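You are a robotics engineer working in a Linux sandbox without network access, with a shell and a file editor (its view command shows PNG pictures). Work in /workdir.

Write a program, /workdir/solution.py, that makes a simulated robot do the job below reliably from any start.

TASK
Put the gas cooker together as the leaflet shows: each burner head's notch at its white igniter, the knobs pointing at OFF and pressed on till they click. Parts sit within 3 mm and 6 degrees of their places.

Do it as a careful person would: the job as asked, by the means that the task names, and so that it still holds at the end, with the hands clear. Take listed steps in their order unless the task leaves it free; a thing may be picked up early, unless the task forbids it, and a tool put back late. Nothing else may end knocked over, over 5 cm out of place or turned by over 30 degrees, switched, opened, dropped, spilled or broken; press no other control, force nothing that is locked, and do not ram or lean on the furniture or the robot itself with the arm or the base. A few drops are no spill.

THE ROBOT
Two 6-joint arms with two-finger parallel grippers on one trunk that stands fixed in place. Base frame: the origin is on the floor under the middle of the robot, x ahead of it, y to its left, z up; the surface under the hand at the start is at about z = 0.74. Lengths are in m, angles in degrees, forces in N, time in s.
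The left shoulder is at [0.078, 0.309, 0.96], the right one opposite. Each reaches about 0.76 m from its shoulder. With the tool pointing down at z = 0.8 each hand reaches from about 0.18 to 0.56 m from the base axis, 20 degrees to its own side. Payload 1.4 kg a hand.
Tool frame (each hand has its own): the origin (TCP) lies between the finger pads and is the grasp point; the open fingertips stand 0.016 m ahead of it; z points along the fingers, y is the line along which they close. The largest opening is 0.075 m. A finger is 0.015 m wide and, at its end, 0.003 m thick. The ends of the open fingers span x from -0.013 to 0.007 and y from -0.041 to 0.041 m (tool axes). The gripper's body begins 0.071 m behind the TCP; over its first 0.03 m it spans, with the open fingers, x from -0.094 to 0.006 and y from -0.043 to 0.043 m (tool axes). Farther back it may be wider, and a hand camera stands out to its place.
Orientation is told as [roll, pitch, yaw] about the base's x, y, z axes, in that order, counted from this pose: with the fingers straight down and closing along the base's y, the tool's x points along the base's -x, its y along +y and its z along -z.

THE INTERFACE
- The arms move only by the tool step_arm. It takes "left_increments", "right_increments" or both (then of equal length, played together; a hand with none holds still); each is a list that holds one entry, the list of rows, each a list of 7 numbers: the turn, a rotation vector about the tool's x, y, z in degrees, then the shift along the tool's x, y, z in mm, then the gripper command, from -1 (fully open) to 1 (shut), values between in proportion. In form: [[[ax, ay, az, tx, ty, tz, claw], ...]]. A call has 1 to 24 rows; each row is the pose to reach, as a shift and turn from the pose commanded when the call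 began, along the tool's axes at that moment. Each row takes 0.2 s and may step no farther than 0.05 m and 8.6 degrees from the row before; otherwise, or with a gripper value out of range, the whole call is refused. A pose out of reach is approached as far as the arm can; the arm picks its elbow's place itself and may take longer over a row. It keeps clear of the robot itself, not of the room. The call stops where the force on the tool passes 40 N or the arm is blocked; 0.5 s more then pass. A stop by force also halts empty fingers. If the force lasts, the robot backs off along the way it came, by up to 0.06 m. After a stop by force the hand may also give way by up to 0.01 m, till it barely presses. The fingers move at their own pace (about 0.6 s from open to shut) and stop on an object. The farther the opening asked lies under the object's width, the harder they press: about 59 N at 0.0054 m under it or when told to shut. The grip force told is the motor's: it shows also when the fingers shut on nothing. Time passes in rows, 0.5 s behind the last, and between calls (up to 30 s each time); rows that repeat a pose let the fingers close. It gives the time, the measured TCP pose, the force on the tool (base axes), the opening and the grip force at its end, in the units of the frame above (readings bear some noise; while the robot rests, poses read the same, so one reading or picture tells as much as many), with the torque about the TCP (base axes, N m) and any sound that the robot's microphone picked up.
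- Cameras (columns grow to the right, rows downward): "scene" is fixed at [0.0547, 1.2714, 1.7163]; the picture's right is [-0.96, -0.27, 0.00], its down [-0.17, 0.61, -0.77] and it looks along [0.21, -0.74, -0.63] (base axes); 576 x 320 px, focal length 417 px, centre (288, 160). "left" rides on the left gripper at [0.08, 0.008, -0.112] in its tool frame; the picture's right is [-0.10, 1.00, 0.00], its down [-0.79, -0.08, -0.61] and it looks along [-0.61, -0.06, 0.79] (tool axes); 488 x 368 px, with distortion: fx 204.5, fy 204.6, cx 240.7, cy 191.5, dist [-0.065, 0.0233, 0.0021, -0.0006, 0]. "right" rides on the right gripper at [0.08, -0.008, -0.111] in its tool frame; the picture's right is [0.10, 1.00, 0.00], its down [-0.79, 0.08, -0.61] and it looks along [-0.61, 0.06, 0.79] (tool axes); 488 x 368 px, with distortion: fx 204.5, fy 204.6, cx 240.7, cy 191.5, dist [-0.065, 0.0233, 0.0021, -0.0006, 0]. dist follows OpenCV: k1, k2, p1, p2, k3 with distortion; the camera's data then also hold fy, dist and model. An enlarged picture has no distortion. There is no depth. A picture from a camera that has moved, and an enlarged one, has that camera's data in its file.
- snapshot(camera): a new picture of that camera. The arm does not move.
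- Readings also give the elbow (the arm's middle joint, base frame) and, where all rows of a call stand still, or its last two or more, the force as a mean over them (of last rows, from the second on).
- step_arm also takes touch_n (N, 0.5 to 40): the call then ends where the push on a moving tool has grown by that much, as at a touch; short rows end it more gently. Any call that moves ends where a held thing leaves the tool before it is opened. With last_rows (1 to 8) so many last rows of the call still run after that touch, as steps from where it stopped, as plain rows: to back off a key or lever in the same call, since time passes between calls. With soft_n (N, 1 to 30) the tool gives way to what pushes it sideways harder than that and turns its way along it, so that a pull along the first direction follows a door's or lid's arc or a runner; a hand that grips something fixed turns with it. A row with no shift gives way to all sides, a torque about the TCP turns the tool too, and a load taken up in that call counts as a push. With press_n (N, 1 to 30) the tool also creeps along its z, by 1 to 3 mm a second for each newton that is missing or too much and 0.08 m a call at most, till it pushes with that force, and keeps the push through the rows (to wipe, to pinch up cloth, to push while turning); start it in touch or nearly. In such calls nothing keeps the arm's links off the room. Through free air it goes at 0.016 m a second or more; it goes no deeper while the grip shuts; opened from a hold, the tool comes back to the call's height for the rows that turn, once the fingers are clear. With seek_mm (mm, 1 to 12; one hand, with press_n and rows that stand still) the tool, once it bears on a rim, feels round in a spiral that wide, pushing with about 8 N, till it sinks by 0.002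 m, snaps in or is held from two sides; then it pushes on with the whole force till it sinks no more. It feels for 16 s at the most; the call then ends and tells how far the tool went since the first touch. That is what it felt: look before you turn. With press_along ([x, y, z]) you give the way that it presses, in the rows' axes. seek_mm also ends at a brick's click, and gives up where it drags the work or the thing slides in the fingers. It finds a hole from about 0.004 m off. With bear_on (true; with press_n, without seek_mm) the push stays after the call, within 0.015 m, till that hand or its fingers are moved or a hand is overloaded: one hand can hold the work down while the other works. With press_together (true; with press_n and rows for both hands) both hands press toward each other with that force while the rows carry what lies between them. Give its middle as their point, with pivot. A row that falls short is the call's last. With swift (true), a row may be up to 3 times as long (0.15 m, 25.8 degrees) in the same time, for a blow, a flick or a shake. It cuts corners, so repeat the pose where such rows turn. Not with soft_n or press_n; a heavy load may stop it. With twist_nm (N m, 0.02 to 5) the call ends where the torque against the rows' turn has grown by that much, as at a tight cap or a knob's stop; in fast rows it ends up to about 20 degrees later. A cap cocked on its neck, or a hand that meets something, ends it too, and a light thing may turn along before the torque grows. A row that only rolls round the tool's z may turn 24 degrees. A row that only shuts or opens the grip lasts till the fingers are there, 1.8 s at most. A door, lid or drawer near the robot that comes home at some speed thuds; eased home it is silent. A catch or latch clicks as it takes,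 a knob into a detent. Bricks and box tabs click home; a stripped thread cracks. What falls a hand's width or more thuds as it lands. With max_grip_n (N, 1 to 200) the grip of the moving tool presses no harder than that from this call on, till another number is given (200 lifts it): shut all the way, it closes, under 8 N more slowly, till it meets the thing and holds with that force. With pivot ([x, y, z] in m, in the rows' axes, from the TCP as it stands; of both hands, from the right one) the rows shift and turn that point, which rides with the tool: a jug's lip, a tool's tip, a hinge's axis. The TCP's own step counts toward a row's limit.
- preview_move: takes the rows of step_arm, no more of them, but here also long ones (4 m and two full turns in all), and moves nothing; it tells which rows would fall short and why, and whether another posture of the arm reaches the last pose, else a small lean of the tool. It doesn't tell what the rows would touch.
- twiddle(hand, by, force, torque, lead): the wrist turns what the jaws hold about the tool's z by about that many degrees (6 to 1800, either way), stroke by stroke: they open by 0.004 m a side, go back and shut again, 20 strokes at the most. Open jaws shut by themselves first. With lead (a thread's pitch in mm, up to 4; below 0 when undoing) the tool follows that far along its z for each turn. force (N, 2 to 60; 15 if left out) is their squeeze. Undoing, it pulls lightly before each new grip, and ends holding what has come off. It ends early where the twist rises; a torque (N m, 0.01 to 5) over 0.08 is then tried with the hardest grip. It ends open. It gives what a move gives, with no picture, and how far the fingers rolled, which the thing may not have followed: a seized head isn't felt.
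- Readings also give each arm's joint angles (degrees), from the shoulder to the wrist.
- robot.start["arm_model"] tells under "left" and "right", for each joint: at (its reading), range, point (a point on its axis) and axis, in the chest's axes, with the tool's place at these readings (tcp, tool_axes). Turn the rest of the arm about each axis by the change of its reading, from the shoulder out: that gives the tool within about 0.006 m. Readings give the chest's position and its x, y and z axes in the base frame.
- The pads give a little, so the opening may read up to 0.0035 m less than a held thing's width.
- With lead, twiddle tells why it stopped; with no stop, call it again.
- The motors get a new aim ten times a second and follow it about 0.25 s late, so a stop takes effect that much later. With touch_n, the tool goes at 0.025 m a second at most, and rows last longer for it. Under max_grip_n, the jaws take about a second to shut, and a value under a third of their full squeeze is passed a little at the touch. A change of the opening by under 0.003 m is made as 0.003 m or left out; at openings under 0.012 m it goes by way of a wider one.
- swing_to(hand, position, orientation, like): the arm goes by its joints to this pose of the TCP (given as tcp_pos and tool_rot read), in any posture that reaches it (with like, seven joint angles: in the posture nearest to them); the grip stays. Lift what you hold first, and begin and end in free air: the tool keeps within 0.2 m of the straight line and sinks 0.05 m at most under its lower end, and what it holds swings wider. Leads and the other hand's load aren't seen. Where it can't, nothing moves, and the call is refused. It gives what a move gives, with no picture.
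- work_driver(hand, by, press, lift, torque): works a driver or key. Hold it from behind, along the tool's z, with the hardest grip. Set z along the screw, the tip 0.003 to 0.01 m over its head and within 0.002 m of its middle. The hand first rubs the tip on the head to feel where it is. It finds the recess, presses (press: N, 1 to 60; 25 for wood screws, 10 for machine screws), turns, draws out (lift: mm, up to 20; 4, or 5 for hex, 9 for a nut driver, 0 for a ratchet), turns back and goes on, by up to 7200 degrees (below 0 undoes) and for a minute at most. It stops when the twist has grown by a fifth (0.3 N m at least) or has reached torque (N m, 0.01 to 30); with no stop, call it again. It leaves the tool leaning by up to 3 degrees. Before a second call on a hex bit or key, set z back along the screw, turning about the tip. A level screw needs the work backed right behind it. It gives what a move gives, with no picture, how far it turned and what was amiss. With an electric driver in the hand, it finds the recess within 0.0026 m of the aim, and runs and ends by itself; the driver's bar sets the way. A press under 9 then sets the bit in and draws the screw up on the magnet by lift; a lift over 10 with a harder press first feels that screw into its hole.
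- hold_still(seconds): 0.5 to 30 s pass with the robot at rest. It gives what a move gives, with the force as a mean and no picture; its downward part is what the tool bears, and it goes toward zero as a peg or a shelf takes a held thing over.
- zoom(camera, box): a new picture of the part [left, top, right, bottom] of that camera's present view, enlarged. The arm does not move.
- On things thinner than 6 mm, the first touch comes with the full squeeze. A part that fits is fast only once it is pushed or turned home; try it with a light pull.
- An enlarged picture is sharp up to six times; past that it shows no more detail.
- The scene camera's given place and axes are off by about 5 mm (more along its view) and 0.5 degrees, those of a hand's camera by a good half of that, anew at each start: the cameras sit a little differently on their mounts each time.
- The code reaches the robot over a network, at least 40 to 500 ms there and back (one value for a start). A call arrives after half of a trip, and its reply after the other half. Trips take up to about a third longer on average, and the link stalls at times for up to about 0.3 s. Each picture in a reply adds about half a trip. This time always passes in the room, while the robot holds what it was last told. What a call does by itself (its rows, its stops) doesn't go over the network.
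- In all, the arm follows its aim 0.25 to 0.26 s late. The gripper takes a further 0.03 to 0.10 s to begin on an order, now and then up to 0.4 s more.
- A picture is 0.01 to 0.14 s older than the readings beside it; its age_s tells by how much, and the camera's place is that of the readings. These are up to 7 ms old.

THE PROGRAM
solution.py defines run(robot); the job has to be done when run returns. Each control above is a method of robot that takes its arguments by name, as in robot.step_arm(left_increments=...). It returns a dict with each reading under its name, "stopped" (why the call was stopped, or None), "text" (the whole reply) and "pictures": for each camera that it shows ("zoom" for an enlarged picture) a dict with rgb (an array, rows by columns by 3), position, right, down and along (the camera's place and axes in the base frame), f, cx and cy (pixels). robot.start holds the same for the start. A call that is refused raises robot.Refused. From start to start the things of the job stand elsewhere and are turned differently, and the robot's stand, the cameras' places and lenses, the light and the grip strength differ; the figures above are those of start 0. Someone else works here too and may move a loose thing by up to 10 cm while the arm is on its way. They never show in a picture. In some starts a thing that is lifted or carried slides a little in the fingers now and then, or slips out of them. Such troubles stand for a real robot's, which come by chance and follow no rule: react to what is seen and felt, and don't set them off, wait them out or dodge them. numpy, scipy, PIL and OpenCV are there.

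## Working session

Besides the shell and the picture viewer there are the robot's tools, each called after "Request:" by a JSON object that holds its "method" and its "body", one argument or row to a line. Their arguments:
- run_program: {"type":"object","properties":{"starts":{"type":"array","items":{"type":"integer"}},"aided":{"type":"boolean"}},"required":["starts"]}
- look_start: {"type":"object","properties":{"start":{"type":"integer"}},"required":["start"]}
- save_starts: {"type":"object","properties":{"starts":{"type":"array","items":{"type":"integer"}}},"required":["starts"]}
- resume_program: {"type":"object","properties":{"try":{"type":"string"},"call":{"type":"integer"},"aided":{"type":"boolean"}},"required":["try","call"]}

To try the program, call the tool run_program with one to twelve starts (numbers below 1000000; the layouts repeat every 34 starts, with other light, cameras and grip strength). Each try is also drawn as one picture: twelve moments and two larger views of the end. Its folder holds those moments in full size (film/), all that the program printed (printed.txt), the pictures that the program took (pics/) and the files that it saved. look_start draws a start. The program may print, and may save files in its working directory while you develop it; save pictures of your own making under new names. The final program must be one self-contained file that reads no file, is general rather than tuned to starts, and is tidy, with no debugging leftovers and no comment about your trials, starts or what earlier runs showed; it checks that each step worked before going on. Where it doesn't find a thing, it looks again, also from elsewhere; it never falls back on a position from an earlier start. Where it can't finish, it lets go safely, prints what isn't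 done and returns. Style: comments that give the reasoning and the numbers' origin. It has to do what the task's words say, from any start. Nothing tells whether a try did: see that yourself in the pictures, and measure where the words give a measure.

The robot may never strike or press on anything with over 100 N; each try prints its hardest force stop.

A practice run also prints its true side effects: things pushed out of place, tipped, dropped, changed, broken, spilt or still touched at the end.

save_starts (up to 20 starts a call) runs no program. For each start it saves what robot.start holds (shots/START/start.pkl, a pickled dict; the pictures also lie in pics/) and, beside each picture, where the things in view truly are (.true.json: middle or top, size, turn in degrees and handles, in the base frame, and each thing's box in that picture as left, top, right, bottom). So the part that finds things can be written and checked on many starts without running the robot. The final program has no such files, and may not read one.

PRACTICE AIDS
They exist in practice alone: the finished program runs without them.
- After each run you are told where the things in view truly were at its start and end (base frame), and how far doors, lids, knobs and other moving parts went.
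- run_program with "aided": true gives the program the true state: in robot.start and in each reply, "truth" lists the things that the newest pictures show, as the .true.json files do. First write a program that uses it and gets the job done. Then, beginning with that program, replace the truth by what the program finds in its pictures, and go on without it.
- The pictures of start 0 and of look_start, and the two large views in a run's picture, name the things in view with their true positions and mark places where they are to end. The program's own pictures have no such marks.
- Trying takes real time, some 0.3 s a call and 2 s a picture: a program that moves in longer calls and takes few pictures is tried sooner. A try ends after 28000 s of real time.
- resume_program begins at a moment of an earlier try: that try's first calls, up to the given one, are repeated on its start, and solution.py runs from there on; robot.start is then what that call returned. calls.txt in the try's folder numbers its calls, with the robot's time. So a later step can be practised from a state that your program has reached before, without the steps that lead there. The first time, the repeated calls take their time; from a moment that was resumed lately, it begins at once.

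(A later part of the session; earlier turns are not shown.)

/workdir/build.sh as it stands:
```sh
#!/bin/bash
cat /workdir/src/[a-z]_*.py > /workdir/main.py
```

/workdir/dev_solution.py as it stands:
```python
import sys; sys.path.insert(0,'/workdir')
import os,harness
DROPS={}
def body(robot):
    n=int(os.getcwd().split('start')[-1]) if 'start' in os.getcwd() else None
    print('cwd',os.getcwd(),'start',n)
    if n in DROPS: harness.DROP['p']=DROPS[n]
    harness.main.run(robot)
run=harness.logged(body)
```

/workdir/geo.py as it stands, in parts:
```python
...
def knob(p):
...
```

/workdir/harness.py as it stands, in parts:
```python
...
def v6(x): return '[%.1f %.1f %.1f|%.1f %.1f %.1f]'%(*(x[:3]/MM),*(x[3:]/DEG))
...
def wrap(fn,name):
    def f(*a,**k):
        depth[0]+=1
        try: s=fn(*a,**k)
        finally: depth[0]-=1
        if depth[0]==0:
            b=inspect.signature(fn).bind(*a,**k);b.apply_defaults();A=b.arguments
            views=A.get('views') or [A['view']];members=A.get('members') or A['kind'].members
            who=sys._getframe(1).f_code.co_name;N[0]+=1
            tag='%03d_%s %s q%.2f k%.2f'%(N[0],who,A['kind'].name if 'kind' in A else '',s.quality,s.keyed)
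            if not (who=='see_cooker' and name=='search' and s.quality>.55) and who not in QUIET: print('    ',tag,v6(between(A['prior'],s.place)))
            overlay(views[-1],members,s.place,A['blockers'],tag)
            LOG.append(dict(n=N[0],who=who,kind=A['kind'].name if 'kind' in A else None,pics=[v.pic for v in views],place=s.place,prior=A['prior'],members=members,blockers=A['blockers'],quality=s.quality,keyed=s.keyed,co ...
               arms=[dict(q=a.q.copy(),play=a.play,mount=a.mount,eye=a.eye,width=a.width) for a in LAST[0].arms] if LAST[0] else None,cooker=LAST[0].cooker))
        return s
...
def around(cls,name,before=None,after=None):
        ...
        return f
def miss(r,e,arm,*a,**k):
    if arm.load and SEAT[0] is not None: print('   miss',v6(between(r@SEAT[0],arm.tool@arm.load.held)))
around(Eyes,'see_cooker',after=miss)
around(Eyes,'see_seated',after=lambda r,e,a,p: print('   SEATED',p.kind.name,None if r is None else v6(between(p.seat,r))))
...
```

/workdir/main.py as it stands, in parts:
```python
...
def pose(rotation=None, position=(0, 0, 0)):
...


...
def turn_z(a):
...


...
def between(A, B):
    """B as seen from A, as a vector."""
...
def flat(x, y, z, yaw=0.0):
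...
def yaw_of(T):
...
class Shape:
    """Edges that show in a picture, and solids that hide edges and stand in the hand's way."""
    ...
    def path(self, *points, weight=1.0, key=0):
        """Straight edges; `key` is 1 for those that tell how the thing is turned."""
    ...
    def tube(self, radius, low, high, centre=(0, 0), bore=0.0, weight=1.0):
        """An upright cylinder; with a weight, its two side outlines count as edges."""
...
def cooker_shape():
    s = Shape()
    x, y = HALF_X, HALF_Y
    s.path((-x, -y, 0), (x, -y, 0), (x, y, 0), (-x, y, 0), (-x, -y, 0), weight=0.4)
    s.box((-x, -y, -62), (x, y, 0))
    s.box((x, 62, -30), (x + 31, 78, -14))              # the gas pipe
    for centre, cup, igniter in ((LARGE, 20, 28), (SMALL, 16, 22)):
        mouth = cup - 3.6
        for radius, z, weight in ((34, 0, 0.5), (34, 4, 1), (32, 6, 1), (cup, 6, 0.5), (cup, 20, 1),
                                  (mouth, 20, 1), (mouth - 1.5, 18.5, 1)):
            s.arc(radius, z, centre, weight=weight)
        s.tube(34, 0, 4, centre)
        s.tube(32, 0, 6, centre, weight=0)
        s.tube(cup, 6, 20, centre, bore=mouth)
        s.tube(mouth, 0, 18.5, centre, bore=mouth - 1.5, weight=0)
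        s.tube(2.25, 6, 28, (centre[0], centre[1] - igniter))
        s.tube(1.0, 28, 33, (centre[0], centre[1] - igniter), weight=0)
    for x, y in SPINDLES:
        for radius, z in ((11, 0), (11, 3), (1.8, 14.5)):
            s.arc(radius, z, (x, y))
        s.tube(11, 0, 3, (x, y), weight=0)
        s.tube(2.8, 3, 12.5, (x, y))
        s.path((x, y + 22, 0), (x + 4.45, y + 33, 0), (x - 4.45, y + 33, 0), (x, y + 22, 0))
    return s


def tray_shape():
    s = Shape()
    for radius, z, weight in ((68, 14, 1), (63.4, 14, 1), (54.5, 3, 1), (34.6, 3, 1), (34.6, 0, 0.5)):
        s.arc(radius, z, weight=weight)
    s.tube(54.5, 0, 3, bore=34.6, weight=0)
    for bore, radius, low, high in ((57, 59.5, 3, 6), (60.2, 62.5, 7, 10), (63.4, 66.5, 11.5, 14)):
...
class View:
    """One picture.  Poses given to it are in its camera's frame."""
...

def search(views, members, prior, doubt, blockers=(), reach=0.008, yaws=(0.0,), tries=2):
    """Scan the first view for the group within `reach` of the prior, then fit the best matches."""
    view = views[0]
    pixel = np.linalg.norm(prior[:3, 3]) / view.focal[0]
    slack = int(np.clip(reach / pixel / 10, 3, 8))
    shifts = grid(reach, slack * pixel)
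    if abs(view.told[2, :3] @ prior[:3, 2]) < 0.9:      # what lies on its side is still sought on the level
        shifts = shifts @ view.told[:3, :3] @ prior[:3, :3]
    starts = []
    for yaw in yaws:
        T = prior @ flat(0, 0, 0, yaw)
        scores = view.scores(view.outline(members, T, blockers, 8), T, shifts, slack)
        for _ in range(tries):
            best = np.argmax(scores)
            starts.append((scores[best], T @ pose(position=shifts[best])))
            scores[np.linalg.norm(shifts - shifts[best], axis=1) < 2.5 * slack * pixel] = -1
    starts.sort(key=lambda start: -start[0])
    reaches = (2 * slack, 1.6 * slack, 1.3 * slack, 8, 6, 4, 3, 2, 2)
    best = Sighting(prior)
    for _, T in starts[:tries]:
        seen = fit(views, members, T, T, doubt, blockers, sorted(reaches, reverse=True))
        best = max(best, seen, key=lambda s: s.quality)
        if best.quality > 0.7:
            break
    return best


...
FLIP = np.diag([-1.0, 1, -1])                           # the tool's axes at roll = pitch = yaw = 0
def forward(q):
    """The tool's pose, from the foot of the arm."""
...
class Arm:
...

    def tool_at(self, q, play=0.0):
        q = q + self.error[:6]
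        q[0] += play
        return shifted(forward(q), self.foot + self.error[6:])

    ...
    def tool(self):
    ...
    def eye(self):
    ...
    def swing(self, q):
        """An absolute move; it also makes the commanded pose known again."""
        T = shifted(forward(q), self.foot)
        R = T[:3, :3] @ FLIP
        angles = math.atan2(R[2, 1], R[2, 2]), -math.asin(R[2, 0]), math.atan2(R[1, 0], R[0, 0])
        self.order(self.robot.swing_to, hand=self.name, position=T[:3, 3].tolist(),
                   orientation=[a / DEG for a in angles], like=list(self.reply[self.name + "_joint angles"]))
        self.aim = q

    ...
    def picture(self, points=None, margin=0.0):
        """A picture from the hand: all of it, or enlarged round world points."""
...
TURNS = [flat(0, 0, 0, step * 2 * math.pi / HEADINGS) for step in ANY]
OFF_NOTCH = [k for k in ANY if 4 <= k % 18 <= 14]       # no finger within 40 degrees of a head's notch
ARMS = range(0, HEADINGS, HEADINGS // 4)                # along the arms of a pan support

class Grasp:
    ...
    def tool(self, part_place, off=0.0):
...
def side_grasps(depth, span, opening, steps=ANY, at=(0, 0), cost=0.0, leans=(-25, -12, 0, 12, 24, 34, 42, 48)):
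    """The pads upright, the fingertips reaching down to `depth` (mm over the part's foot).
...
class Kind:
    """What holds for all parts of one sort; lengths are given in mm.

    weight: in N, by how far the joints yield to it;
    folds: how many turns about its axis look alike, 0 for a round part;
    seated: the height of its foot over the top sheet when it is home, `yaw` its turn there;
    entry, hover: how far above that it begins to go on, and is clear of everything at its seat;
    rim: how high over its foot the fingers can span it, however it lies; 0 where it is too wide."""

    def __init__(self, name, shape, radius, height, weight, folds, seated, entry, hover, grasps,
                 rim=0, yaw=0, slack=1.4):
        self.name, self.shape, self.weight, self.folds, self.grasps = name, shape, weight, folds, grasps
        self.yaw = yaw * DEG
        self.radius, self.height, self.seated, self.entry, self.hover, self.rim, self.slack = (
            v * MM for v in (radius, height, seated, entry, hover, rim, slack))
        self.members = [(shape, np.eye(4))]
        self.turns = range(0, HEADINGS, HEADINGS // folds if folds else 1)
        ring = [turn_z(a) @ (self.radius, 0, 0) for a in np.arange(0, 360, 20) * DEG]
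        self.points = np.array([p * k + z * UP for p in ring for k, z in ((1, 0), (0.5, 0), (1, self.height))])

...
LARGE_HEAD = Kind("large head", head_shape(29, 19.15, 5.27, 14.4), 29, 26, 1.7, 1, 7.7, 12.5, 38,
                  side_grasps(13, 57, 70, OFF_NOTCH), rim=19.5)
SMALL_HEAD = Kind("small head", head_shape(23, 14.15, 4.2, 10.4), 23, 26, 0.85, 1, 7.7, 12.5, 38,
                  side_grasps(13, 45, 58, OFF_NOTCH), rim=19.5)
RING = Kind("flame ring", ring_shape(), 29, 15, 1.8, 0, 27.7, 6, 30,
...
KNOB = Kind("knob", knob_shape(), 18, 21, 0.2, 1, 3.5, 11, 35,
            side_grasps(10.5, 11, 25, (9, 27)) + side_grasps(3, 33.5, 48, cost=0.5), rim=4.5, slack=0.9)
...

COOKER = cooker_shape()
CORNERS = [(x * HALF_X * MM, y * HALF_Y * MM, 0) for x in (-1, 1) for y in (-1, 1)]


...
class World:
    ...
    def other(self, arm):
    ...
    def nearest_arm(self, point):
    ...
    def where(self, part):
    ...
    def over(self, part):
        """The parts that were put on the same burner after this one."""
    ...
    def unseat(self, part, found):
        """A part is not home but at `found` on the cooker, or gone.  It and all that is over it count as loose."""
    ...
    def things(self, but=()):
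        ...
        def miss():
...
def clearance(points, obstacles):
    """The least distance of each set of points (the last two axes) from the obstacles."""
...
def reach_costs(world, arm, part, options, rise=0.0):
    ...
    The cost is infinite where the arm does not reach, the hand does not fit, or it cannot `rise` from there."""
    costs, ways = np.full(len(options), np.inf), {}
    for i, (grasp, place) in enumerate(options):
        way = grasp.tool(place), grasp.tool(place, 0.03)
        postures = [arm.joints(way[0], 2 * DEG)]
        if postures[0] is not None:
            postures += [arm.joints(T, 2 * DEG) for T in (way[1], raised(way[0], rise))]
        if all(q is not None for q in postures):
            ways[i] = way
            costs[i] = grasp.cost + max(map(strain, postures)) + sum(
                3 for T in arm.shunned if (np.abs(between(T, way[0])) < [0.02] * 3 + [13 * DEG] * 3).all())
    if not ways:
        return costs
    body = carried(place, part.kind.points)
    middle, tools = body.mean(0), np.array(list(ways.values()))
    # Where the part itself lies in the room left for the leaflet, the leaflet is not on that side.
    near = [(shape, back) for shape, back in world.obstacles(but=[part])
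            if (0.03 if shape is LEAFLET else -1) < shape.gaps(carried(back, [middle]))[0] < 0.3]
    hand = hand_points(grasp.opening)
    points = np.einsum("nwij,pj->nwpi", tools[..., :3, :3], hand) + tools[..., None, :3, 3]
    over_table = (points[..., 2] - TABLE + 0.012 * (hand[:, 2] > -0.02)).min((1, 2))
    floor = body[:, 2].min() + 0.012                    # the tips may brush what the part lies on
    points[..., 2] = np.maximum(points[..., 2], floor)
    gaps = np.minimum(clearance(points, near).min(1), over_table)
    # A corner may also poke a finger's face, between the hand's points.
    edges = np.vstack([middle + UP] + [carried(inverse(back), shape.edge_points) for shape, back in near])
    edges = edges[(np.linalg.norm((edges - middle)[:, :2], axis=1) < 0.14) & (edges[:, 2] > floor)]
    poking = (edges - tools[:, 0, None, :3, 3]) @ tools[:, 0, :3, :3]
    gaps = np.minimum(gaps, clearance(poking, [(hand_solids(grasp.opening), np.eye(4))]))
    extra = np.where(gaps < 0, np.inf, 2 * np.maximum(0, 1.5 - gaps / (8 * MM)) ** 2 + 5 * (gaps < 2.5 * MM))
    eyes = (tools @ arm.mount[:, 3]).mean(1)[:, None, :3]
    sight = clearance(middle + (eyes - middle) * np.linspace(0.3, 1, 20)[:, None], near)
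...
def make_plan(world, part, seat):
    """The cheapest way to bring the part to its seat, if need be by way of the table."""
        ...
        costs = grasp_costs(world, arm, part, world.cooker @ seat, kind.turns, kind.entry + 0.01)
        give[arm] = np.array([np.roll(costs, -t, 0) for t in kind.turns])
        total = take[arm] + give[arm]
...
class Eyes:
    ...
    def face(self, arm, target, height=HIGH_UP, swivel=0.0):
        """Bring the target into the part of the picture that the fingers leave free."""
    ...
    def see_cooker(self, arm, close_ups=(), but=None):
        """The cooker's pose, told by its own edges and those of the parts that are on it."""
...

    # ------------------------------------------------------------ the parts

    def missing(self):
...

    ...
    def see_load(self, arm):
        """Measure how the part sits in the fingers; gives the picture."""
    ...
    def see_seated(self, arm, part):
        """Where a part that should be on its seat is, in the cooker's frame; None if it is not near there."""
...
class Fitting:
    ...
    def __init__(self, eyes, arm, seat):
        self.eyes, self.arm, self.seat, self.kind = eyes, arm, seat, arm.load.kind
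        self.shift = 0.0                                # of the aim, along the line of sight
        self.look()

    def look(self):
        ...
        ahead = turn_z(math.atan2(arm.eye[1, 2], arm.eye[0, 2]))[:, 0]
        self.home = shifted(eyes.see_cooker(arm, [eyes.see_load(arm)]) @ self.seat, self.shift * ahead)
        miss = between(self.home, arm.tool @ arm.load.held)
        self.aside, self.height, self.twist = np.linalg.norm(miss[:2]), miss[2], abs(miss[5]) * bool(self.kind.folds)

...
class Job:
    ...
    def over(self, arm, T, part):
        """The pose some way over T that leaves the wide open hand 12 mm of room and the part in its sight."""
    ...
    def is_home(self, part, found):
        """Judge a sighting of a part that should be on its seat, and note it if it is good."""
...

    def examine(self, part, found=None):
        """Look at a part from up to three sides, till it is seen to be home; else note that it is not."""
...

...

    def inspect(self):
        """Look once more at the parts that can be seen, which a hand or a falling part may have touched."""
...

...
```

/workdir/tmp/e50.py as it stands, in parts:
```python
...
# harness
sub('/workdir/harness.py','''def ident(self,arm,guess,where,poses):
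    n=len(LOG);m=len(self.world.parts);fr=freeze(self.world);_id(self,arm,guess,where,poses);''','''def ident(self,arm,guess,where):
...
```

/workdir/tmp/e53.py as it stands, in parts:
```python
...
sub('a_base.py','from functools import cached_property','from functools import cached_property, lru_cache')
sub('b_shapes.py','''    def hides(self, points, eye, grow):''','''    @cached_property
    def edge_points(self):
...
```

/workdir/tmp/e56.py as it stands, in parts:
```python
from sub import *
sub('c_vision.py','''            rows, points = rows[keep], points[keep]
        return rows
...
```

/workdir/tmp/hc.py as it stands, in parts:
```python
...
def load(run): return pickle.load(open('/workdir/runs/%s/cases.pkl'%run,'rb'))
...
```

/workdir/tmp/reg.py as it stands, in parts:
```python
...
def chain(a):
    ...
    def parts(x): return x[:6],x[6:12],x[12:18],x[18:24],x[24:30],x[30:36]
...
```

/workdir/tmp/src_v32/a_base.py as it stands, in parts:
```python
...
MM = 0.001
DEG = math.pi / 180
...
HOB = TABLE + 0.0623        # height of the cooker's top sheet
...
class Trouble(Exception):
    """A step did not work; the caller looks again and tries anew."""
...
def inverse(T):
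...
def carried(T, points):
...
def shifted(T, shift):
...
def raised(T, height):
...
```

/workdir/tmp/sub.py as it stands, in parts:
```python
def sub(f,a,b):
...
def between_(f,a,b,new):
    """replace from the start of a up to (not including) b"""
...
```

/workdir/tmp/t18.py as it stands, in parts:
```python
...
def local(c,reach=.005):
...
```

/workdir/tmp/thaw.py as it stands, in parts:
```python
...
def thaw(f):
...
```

```bash
cd /workdir && cat > tmp/t22.py <<'E'
from t18 import *
import copy
S=[c for c in C if min(a['width'] for a in c['fit']['arms'])<.04 and c['fit']['n']-c['load']['n']<=3][::3]
ref=[]
for c in S:
    D,seat,s,b,v=local(c);ref.append((seat,s))
def variant(members,front,knob,scale):
    out=[]
    for s,p in members:
        if len(s.lines)==len(COOKER.lines) and len(s.arcs)==len(COOKER.arcs) and not front:
            s=copy.copy(s);s.lines=s.lines[1:]
        elif s.fillets and knob:
            p=flat(math.copysign(46*MM,p[0,3]),-86.5*MM,3.5*MM,yaw_of(p))
        elif scale!=1 and len(s.lines)!=len(COOKER.lines):
            h=np.array([math.copysign(102*MM,p[0,3]),39.5*MM]);p=p.copy();p[:2,3]=h+(p[:2,3]-h)*scale
        out.append((s,p))
    return out
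def redo(c,*v):
    f=c['first'];views=[View(p) for p in c['fit']['pics']];d=f['doubt'];m=variant(f['members'],*v)
    s=search(views[:1],m,f['prior'],d,f['blockers'],2.5*d[0],(0,-1.5*d[3],1.5*d[3]),3)
    s2=fit(views,m,s.place,s.place,d,f['blockers'])
    return s,s2
for mode in ((0,0,1),(1,1,1),(0,1,1),(0,1,0)):
    E=[];Q=[];A=[]
    for c,(seat,r) in zip(S,ref):
        s,s2=redo(c,*mode);Q.append(s.quality);A.append(np.linalg.norm(between(s2.place,c['first']['prior'])[3:])/DEG)
        if r.quality>.55 and r.length>40: E.append(np.linalg.norm(between(s2.place@seat,r.place)[:3])/MM)
    print(mode,len(E),'err',np.percentile(E,[25,50,75,90,100]),'q',np.percentile(Q,[0,10,25,50])*100,'ang',np.percentile(A,[50,90,100]),flush=True)
E
time python tmp/t22.py
```

```text
(0, 0, 1) 41 err [1.6 2.3 2.7 3.  5.7] q [39.3 43.5 45.6 52. ] ang [0.6 1.3 1.9]
(1, 1, 1) 41 err [1.2 2.2 2.7 3.  6.4] q [37.6 41.5 43.9 51.1] ang [0.6 1.2 1.8]
(0, 1, 1) 41 err [1.2 2.  2.6 3.1 5.7] q [39.5 43.8 45.6 52.1] ang [0.6 1.2 1.9]
(0, 1, 0) 41 err [0.9 1.5 1.9 2.6 5.1] q [40.2 43.8 47.3 53.6] ang [0.7 1.3 1.8]
real	1m38.873s
user	1m38.864s
sys	0m0.188s
```

```bash
cd /workdir && cat tmp/sub.py && cp -r src tmp/src_v33 && cat > tmp/e58.py <<'E'
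from sub import *
# --- the dial
sub('b_shapes','''    for x, y in SPINDLES:
        for radius, z in ((11, 0), (11, 3), (1.8, 14.5)):
            s.arc(radius, z, (x, y))
        s.tube(11, 0, 3, (x, y), weight=0)
        s.tube(2.8, 3, 12.5, (x, y))
        s.path((x, y + 22, 0), (x + 4.45, y + 33, 0), (x - 4.45, y + 33, 0), (x, y + 22, 0))
    return s
''','''    for x, y in SPINDLES:
        add_dial(s, x, y)
    return s


def add_dial(s, x=0, y=0, mark_weight=1):
    """A spindle with its collar and the triangle that marks OFF."""
    for radius, z in ((11, 0), (11, 3), (1.8, 14.5)):
        s.arc(radius, z, (x, y))
    s.tube(11, 0, 3, (x, y), weight=0)
    s.tube(2.8, 3, 12.5, (x, y))
    s.path((x, y + 22, 0), (x + 4.45, y + 33, 0), (x - 4.45, y + 33, 0), (x, y + 22, 0), weight=mark_weight)
    return s
''')
sub('f_world','''COOKER = cooker_shape()
''','''COOKER = cooker_shape()
DIAL = add_dial(Shape(), mark_weight=2)                 # the mark stays out of the knob's shadow
''')
sub('c_vision','''def search(views, members, prior, doubt, blockers=(), reach=0.008, yaws=(0.0,), tries=2):
    """Scan the first view for the group within `reach` of the prior, then fit the best matches."""
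''','''def search(views, members, prior, doubt, blockers=(), reach=0.008, yaws=(0.0,), tries=2, level=True):
    """Scan the first view for the group within `reach` of the prior, then fit the best matches.

    The scan is on the `level`, or else across the line of sight."""
''')
sub('c_vision','''    if abs(view.told[2, :3] @ prior[:3, 2]) < 0.9:      # what lies on its side is still sought on the level
''','''    if not level:
        shifts = shifts @ prior[:3, :3]
    elif abs(view.told[2, :3] @ prior[:3, 2]) < 0.9:    # it lies on its side
''')
sub('h_eyes','''    # ------------------------------------------------------------ the parts
''','''    def see_dial(self, arm, expected, otherwise):
        """How far a spindle is from its expected pose, by its own collar and mark; `otherwise` if they are hidden.

        The cooker's pose rests mostly on the burners, so it may be 3 mm off at a spindle: too much for a knob."""
        world = self.world
        view = arm.picture(carried(expected, DIAL.edge_points), 0.007)
        blockers = world.blockers(arm, [thing for thing in world.things() if thing[0] is not COOKER])
        seen = search([view], [(DIAL, np.eye(4))], inverse(arm.eye) @ expected, [MM] * 3 + [0.2 * DEG] * 3,
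                      blockers, 0.006, tries=3, level=False)
        return (arm.eye @ seen.place - expected)[:3, 3] if seen.quality > 0.5 and seen.length > 30 else otherwise

    # ------------------------------------------------------------ the parts
''')
sub('i_job','''        self.shift = 0.0                                # of the aim, along the line of sight
''','''        self.shift = 0.0                                # of the aim, along the line of sight
        self.offset = np.zeros(3)                       # of a spindle from where the cooker's pose has it
''')
sub('i_job','''        self.home = shifted(eyes.see_cooker(arm, [eyes.see_load(arm)]) @ self.seat, self.shift * ahead)
''','''        home = eyes.see_cooker(arm, [eyes.see_load(arm)]) @ self.seat
        if self.kind is KNOB:
            self.offset = eyes.see_dial(arm, raised(home, -KNOB.seated), self.offset)
        self.home = shifted(home, self.offset + self.shift * ahead)
''')
between_('i_job','    def examine(self, part, found=None):','    def inspect(self):','''    def sightings(self, part):
        """Look at a part that should be on its seat from up to three sides, one after the other."""
        place = self.world.where(part)[:3, 3]
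        arm = self.world.nearest_arm(place)
        for swivel in (0, 0.5, -0.5):
            with suppress(Trouble):                     # not every view is within reach
                self.eyes.face(arm, place, HOB + 0.11, swivel)
                yield self.eyes.see_seated(arm, part)

    def examine(self, part, found=None):
        """Look at a part till it is seen to be home; else note that it is not."""
        looked = False
        for seen in self.sightings(part):
            if self.is_home(part, seen):
                return True
            found, looked = found if seen is None else seen, True
        if found is not None or (looked and not self.world.over(part)):
            self.world.unseat(part, found)
        return False

    def check(self, arm, part):
        """See that the part just put on has stayed there."""
        found = None
        with suppress(Trouble):
            found = self.eyes.see_seated(arm, part)
        if part.kind is KNOB and arm.latched:           # so it is on its spindle, too fast to be turned or drawn off
            turns = (yaw_of(seen) for seen in chain([found], self.sightings(part)) if seen is not None)
            if not any(abs(yaw) < 5 * DEG for yaw in turns):
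                self.faults.append("A knob has clicked on, but it is not seen to point at OFF.")
        elif not self.is_home(part, found) and not self.examine(part, found):
            raise Trouble(f"the {part.kind.name} is not seen on its seat")

''')
# --- heads: any heading on the table
sub('e_kinds','''OFF_NOTCH = [k for k in ANY if 4 <= k % 18 <= 14]       # no finger within 40 degrees of a head's notch
''','''AT_IGNITER = [k for k in ANY if not 4 <= k % 18 <= 14]  # a finger within 40 degrees of a head's notch
''')
sub('e_kinds','''side_grasps(13, 57, 70, OFF_NOTCH), rim=19.5)''','''side_grasps(13, 57, 70), rim=19.5, barred=AT_IGNITER)''')
sub('e_kinds','''side_grasps(13, 45, 58, OFF_NOTCH), rim=19.5)''','''side_grasps(13, 45, 58), rim=19.5, barred=AT_IGNITER)''')
sub('e_kinds','''    rim: how high over its foot the fingers can span it, however it lies; 0 where it is too wide."""
''','''    rim: how high over its foot the fingers can span it, however it lies; 0 where it is too wide;
    slack: how far beside its seat it may be and still slide in;
    barred: the headings of grasps with which it cannot be put on."""
''')
sub('e_kinds','''rim=0, yaw=0, slack=1.4):''','''rim=0, yaw=0, slack=1.4, barred=()):''')
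sub('e_kinds','''        self.yaw = yaw * DEG
''','''        self.yaw, self.barred = yaw * DEG, list(barred)
''')
sub('g_plan','''        give[arm] = np.array(''','''        costs[kind.barred] = np.inf
        give[arm] = np.array(''')
# --- the robot's own check of its body
sub('d_arm','''    def tool_at(self, q, play=0.0):
''','''    def as_read(self, q):
        """The tool's pose as the robot itself reckons it."""
        return shifted(forward(q), self.foot)

    def tool_at(self, q, play=0.0):
''')
sub('d_arm','''        T = shifted(forward(q), self.foot)
        R = T[:3, :3] @ FLIP''','''        T = self.as_read(q)
        R = T[:3, :3] @ FLIP''')
sub('g_plan','''            ways[i] = way
''','''            ways[i] = *way, *map(arm.as_read, postures[:2])
''')
sub('g_plan','''    points = np.einsum("nwij,pj->nwpi", tools[..., :3, :3], hand) + tools[..., None, :3, 3]
''','''    points = np.einsum("nwij,pj->nwpi", tools[..., :3, :3], hand) + tools[..., None, :3, 3]
    # The robot keeps the hand off its body by the readings, which may lie a centimetre from the truth.
    off_body = clearance(points[:, 2:], [(BODY, np.eye(4))]).min(1)
    tools, points = tools[:, :2], points[:, :2]
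''')
sub('g_plan','''    gaps = np.minimum(clearance(points, near).min(1), over_table)
''','''    gaps = np.minimum.reduce([clearance(points, near).min(1), over_table, off_body])
''')
E
export PYTHONPATH=$PYTHONPATH:tmp; python tmp/e58.py; sed -n 1,40p src/a_base.py
```

```text
def sub(f,a,b):
    f='/workdir/src/'+f if '/' not in f else f
    s=open(f).read(); assert s.count(a)==1,(f,a,s.count(a)); open(f,'w').write(s.replace(a,b))
def between_(f,a,b,new):
    """replace from the start of a up to (not including) b"""
    f='/workdir/src/'+f if '/' not in f else f
    s=open(f).read(); assert s.count(a)==1,(f,a,s.count(a)); i=s.index(a); j=s.index(b,i+1) if b else len(s); open(f,'w').write(s[:i]+new+s[j:])
"""Put the gas cooker together.

Every thing is known by its outline.  The hand cameras fit these outlines to their pictures, which
gives a thing's pose relative to the camera to a few tenths of a millimetre.  The arms' own readings
are off by up to a centimetre, so they only carry the hand from one look to the next: each grasp and
each placing is steered by what the camera sees of the part and of its seat.

Poses are 4 x 4 matrices, lengths are metres and angles radians; shapes are written in millimetres.
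"""
import math
import re
from contextlib import contextmanager, suppress
from functools import cached_property, lru_cache

import cv2
import numpy as np
from scipy.spatial import ConvexHull

cv2.setNumThreads(1)

MM = 0.001
DEG = math.pi / 180
TABLE = 0.74                # height of the table, from the task
HOB = TABLE + 0.0623        # height of the cooker's top sheet
HIGH_UP = TABLE + 0.25      # hands at this height pass over everything
UP = np.array([0.0, 0.0, 1.0])


class Trouble(Exception):
    """A step did not work; the caller looks again and tries anew."""


class Stuck(Exception):
    """There is no way to go on."""


# ---------------------------------------------------------------- poses

def pose(rotation=None, position=(0, 0, 0)):
    T = np.eye(4)Traceback (most recent call last):
  File "/workdir/tmp/e58.py", line 3, in <module>
    sub('b_shapes','''    for x, y in SPINDLES:
    ~~~^^^^^^^^^^^^^^^^^^^^^^^^^^^^^^^^^^^^^^^^
            for radius, z in ((11, 0), (11, 3), (1.8, 14.5)):
            ^^^^^^^^^^^^^^^^^^^^^^^^^^^^^^^^^^^^^^^^^^^^^^^^^
    ...<17 lines>...
        return s
        ^^^^^^^^
    ''')
    ^^^^
  File "/workdir/tmp/sub.py", line 3, in sub
    s=open(f).read(); assert s.count(a)==1,(f,a,s.count(a)); open(f,'w').write(s.replace(a,b))
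      ~~~~^^^
FileNotFoundError: [Errno 2] No such file or directory: '/workdir/src/b_shapes'
```

```bash
cd /workdir && sed -i "s#f='/workdir/src/'+f if '/' not in f else f#f=('/workdir/src/'+f+('' if f.endswith('.py') else '.py')) if '/' not in f else f#" tmp/sub.py && cat >> tmp/e58.py <<'E'
sub('a_base','''from functools import cached_property, lru_cache
''','''from functools import cached_property, lru_cache
from itertools import chain
''')
sub('b_shapes','''        for chain in (((6.6''','''        for edge in (((6.6''')
sub('b_shapes','''                      ((6.5, 0.2, 16)''','''                     ((6.5, 0.2, 16)''')
sub('b_shapes','''for x, y, z in chain])''','''for x, y, z in edge])''')
sub('g_plan','''        costs[kind.barred] = np.inf
''','''        take[arm][kind.barred] += 1                     # a finger may sink into the notch
        costs[kind.barred] = np.inf
''')
E
export PYTHONPATH=$PYTHONPATH:tmp; python tmp/e58.py && ./build.sh && awk 'length>120' main.py; cat > tmp/t23.py <<'E'
from thaw import *
import time
for run in ('033_start110','032_start76','031_start42'):
    try: P=pickle.load(open(f'/workdir/runs/{run}/plans.pkl','rb'))
    except Exception as e: print(run,e);continue
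    P=[p for p in P if p['world']['parts'][p['part']][0]=='large head'][:3]
    for p in P:
        w=thaw(p['world']);part=w.parts[p['part']]
        for seat in (p['seat'],None):
            t0=time.time();q=make_plan(w,part,seat)
            if q.arm is None: print(run,'NONE');continue
            T=q.grasp.tool(part.place)
            print(run,part.place[:3,3],'%.0f'%(yaw_of(part.place)/DEG),q.arm.name,'cost %.1f lean %.0f heading %.0f'%(q.cost,math.acos(-T[2,2])/DEG,yaw_of(T@pose(FLIP))/DEG),'seat' if q.seat is not None else 'spot' if q.spot is not None else 'aside','%.1fs'%(time.time()-t0))
E
python tmp/t23.py
```

```text
033_start110 [ 0.19 -0.03  0.74] 0 right cost 0.8 lean 25 heading 10 aside 0.5s
033_start110 [ 0.19 -0.03  0.74] 0 right cost 0.8 lean 25 heading 10 aside 0.5s
033_start110 [ 0.19 -0.03  0.74] 176 right cost 0.4 lean 25 heading 6 aside 0.5s
033_start110 [ 0.19 -0.03  0.74] 176 right cost 0.4 lean 25 heading 6 aside 0.5s
033_start110 [ 0.19 -0.03  0.74] 176 right cost 0.7 lean 25 heading 6 aside 0.5s
033_start110 [ 0.19 -0.03  0.74] 176 right cost 0.7 lean 25 heading 6 aside 0.5s
032_start76 [ 0.19 -0.03  0.74] 140 right cost 3.2 lean 25 heading -0 spot 2.3s
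032_start76 [ 0.19 -0.03  0.74] 140 right cost 0.8 lean 25 heading -0 aside 0.5s
032_start76 [ 0.19 -0.03  0.74] -87 right cost 2.9 lean 25 heading 13 spot 2.2s
032_start76 [ 0.19 -0.03  0.74] -87 right cost 0.4 lean 25 heading 13 aside 0.5s
032_start76 [0.57 0.08 0.85] 89 left cost 1.5 lean 42 heading 90 aside 0.2s
032_start76 [0.57 0.08 0.85] 89 left cost 1.5 lean 42 heading 90 aside 0.2s
031_start42 [ 0.19 -0.03  0.74] -86 right cost 3.3 lean 25 heading 4 spot 2.3s
031_start42 [ 0.19 -0.03  0.74] -86 right cost 0.8 lean 25 heading 4 aside 0.5s
031_start42 [ 0.19 -0.03  0.74] -86 right cost 3.4 lean 25 heading 4 spot 2.4s
031_start42 [ 0.19 -0.03  0.74] -86 right cost 1.0 lean 25 heading 4 aside 0.5s
031_start42 [ 0.19 -0.03  0.74] -87 right cost 3.4 lean 25 heading 3 spot 2.3s
031_start42 [ 0.19 -0.03  0.74] -87 right cost 1.0 lean 25 heading 3 aside 0.5s
```

```bash
cd /workdir && export PYTHONPATH=$PYTHONPATH:tmp; (python tmp/plan.py $(seq 0 16) > tmp/p1.txt &  python tmp/plan.py $(seq 17 33) > tmp/p2.txt; wait); cat tmp/p1.txt tmp/p2.txt | cut -c1-260
```

```text
0 6s 
1 6s 
2 10s large head: R2.4* l0 e97/55 r-38/48 > L0.4 l24 e68/58 r-20/13 | small head: L3.0* l0 e126/86 r-49/58 > L0.9 l34 e122/66 r-25/21 | small cap: L1.9 l34 e144/69 r0/2
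3 6s large head: R3.2* l12 e49/96 r-21/60 > L0.9 l34 e56/59 r-28/20 | flame ring: L1.9 l34 e98/62 r-11/2 | large cap: L1.9 l34 e145/60 r5/2 | small cap: R2.7 l48 e121/53 r3/0
4 6s small cap: L1.8 l12 e131/72 r32/68
5 16s small head: L2.0* l0 e136/112 r-40/36 > L0.0 l0 e113/64 r-43/35 | knob: L2.7 l34 e130/67 r-80/22 | knob: R4.1* l12 e51/107 r-39/50 > L1.8 l34 e114/61 r-10/13
6 14s large head: R3.0* l0 e70/82 r61/-58 > L0.9 l34 e100/54 r23/-14 | small head: L3.3* l0 e107/95 r64/-48 > L1.2 l42 e141/65 r6/-4 | flame ring: L2.0 l34 e122/54 r4/4 | large cap: L2.0 l34 e147/52 r0/4 | small cap: L2.3 l42 e153/64 r-2/-4 | pan support: L3.4
7 7s small head: L2.9* l0 e94/102 r-48/59 > L0.9 l34 e134/62 r-25/17 | small cap: L1.9 l34 e149/63 r2/-1 | pan support: R1.9 l48 e55/75 r-43/-8
8 7s large head: L2.3 l25 e96/89 r-62/110 | knob: L2.8 l12 e138/45 r38/-106
9 6s flame ring: L2.0 l24 e58/86 r7/3
10 9s large head: L2.5 l0 e86/69 r-74/-28 | small head: L2.5* l12 e142/98 r31/6 > L0.4 l24 e140/76 r-11/-4 | flame ring: L2.4 l0 e110/65 r24/-19 | large cap: L2.6 l12 e154/72 r-71/67 | knob: R6.1 l0 e76/56 r48/48
11 4s flame ring: L1.9 l34 e129/57 r0/-3 | large cap: L1.9 l34 e141/55 r4/-3 | knob: L4.4 l48 e146/54 r54/-21 | knob: L5.4 l48 e134/40 r65/-10
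12 10s flame ring: L5.0 l6 e136/101 r28/2 | large cap: L2.4 l0 e148/92 r-61/0 | knob: L5.3* l25 e149/78 r-53/26 > L0.3 l12 e119/74 r-39/-8
13 16s pan support: L6.2 l55 e52/124 r-3/-40 | knob: L5.0* l12 e124/106 r7/-88 > L2.5 l34 e114/48 r78/-17 | knob: L4.7* l12 e146/97 r98/-3 > L2.1 l34 e151/49 r5/2
14 5s small head: L3.9* l12 e65/91 r-48/66 > L1.7 l48 e134/56 r-20/14 | flame ring: L2.3 l34 e126/49 r-1/-3 | large cap: L2.3 l42 e147/69 r-3/-2 | small cap: L2.7 l48 e132/60 r-3/-1 | pan support: L1.9 l48 e55/74 r22/42
15 4s 
16 5s large head: L1.8 l34 e49/51 r-94/34 | small head: L3.4* l0 e93/79 r-50/69 > L1.3 l42 e123/55 r-24/5 | flame ring: L1.9 l34 e113/61 r3/-4 | large cap: L2.2 l34 e67/60 r70/-4 | small cap: L2.3 l42 e138/54 r3/-2 | pan support: L2.1 l48 e57/83 r36/41
17 5s flame ring: L1.9 l34 e126/63 r-1/2 | large cap: L1.9 l34 e139/62 r-2/2 | small cap: L2.3 l42 e147/68 r3/2
18 6s small head: L3.3* l0 e96/109 r56/-54 > L1.2 l42 e151/59 r8/-8 | small cap: L2.3 l42 e143/59 r3/0 | pan support: L2.0 l48 e46/100 r6/34
19 6s tray: R2.5 l43 e148/109 r-31/-71
20 6s knob: L2.0 l24 e136/111 r77/-59
21 5s 
22 6s large cap: L2.0 l12 e143/62 r-88/-76 | pan support: L2.8 l50 e53/129 r34/-35
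23 12s small head: L2.5* l25 e125/82 r0/0 > L0.1 l12 e128/56 r0/-5 | flame ring: L2.6 l42 e54/130 r-7/-2 | large cap: L3.1 l12 e148/74 r59/-61 | knob: L7.2* l12 e148/127 r-51/-83 > L0.5 l12 e126/121 r79/-26
24 15s large head: R2.9* l24 e62/95 r19/-27 > L0.4 l24 e99/65 r29/-22 | pan support: L3.1 l55 e49/111 r-7/-39 | pan support: R2.4 l50 e115/55 r-24/-4
25 16s pan support: L1.9 l48 e57/108 r-1/49 | knob: L5.5* l12 e137/73 r112/8 > L2.6 l42 e144/63 r0/-13 | knob: L5.4* l12 e114/90 r-12/99 > L2.8 l42 e102/57 r-79/-3
26 6s 
27 6s 
28 6s small cap: L1.9 l34 e151/60 r-3/2
29 5s large cap: L2.7 l48 e50/113 r11/0
30 6s tray: L2.2 l42 e109/113 r96/66 | flame ring: L1.8 l12 e109/54 r72/85
31 4s small head: L2.6 l48 e112/53 r103/-10 | flame ring: L1.9 l34 e119/66 r3/4 | large cap: L1.9 l34 e144/65 r0/4 | small cap: L2.7 l48 e164/55 r9/-2
32 9s large head: R2.5* l0 e94/55 r42/-54 > L0.4 l24 e121/60 r12/-20 | small head: L2.9* l0 e106/93 r-35/60 > L0.8 l34 e127/62 r-24/17 | small cap: L1.9 l34 e142/64 r-3/-1
33 8s small head: L2.5* l0 e79/102 r-35/52 > L0.4 l24 e124/60 r-31/10
```

```bash
cd /workdir && python - <<'E'
s=open('harness.py').read()
s=s.replace("""def miss(r,e,arm,*a,**k):
    if arm.load and SEAT[0] is not None: print('   miss',v6(between(r@SEAT[0],arm.tool@arm.load.held)))
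around(Eyes,'see_cooker',after=miss)""","""def miss(r,f):
    print('   miss',v6(between(shifted(f.home,-f.shift*turn_z(math.atan2(f.arm.eye[1,2],f.arm.eye[0,2]))[:,0]),f.arm.tool@f.arm.load.held)),*(['d%.1f,%.1f,%.1f'%tuple(f.offset/MM)] if f.kind is KNOB else []))
around(Fitting,'look',after=miss)""")
s=s.replace("if not (who=='see_cooker' and name=='search' and s.quality>.55)","if not (who in('see_cooker','see_dial') and name=='search' and s.quality>.55)")
open('harness.py','w').write(s)
E
cp dev_solution.py solution.py; cp main.py tmp/main_v35.py; python -c "import harness"
```

```text
(no output)
```

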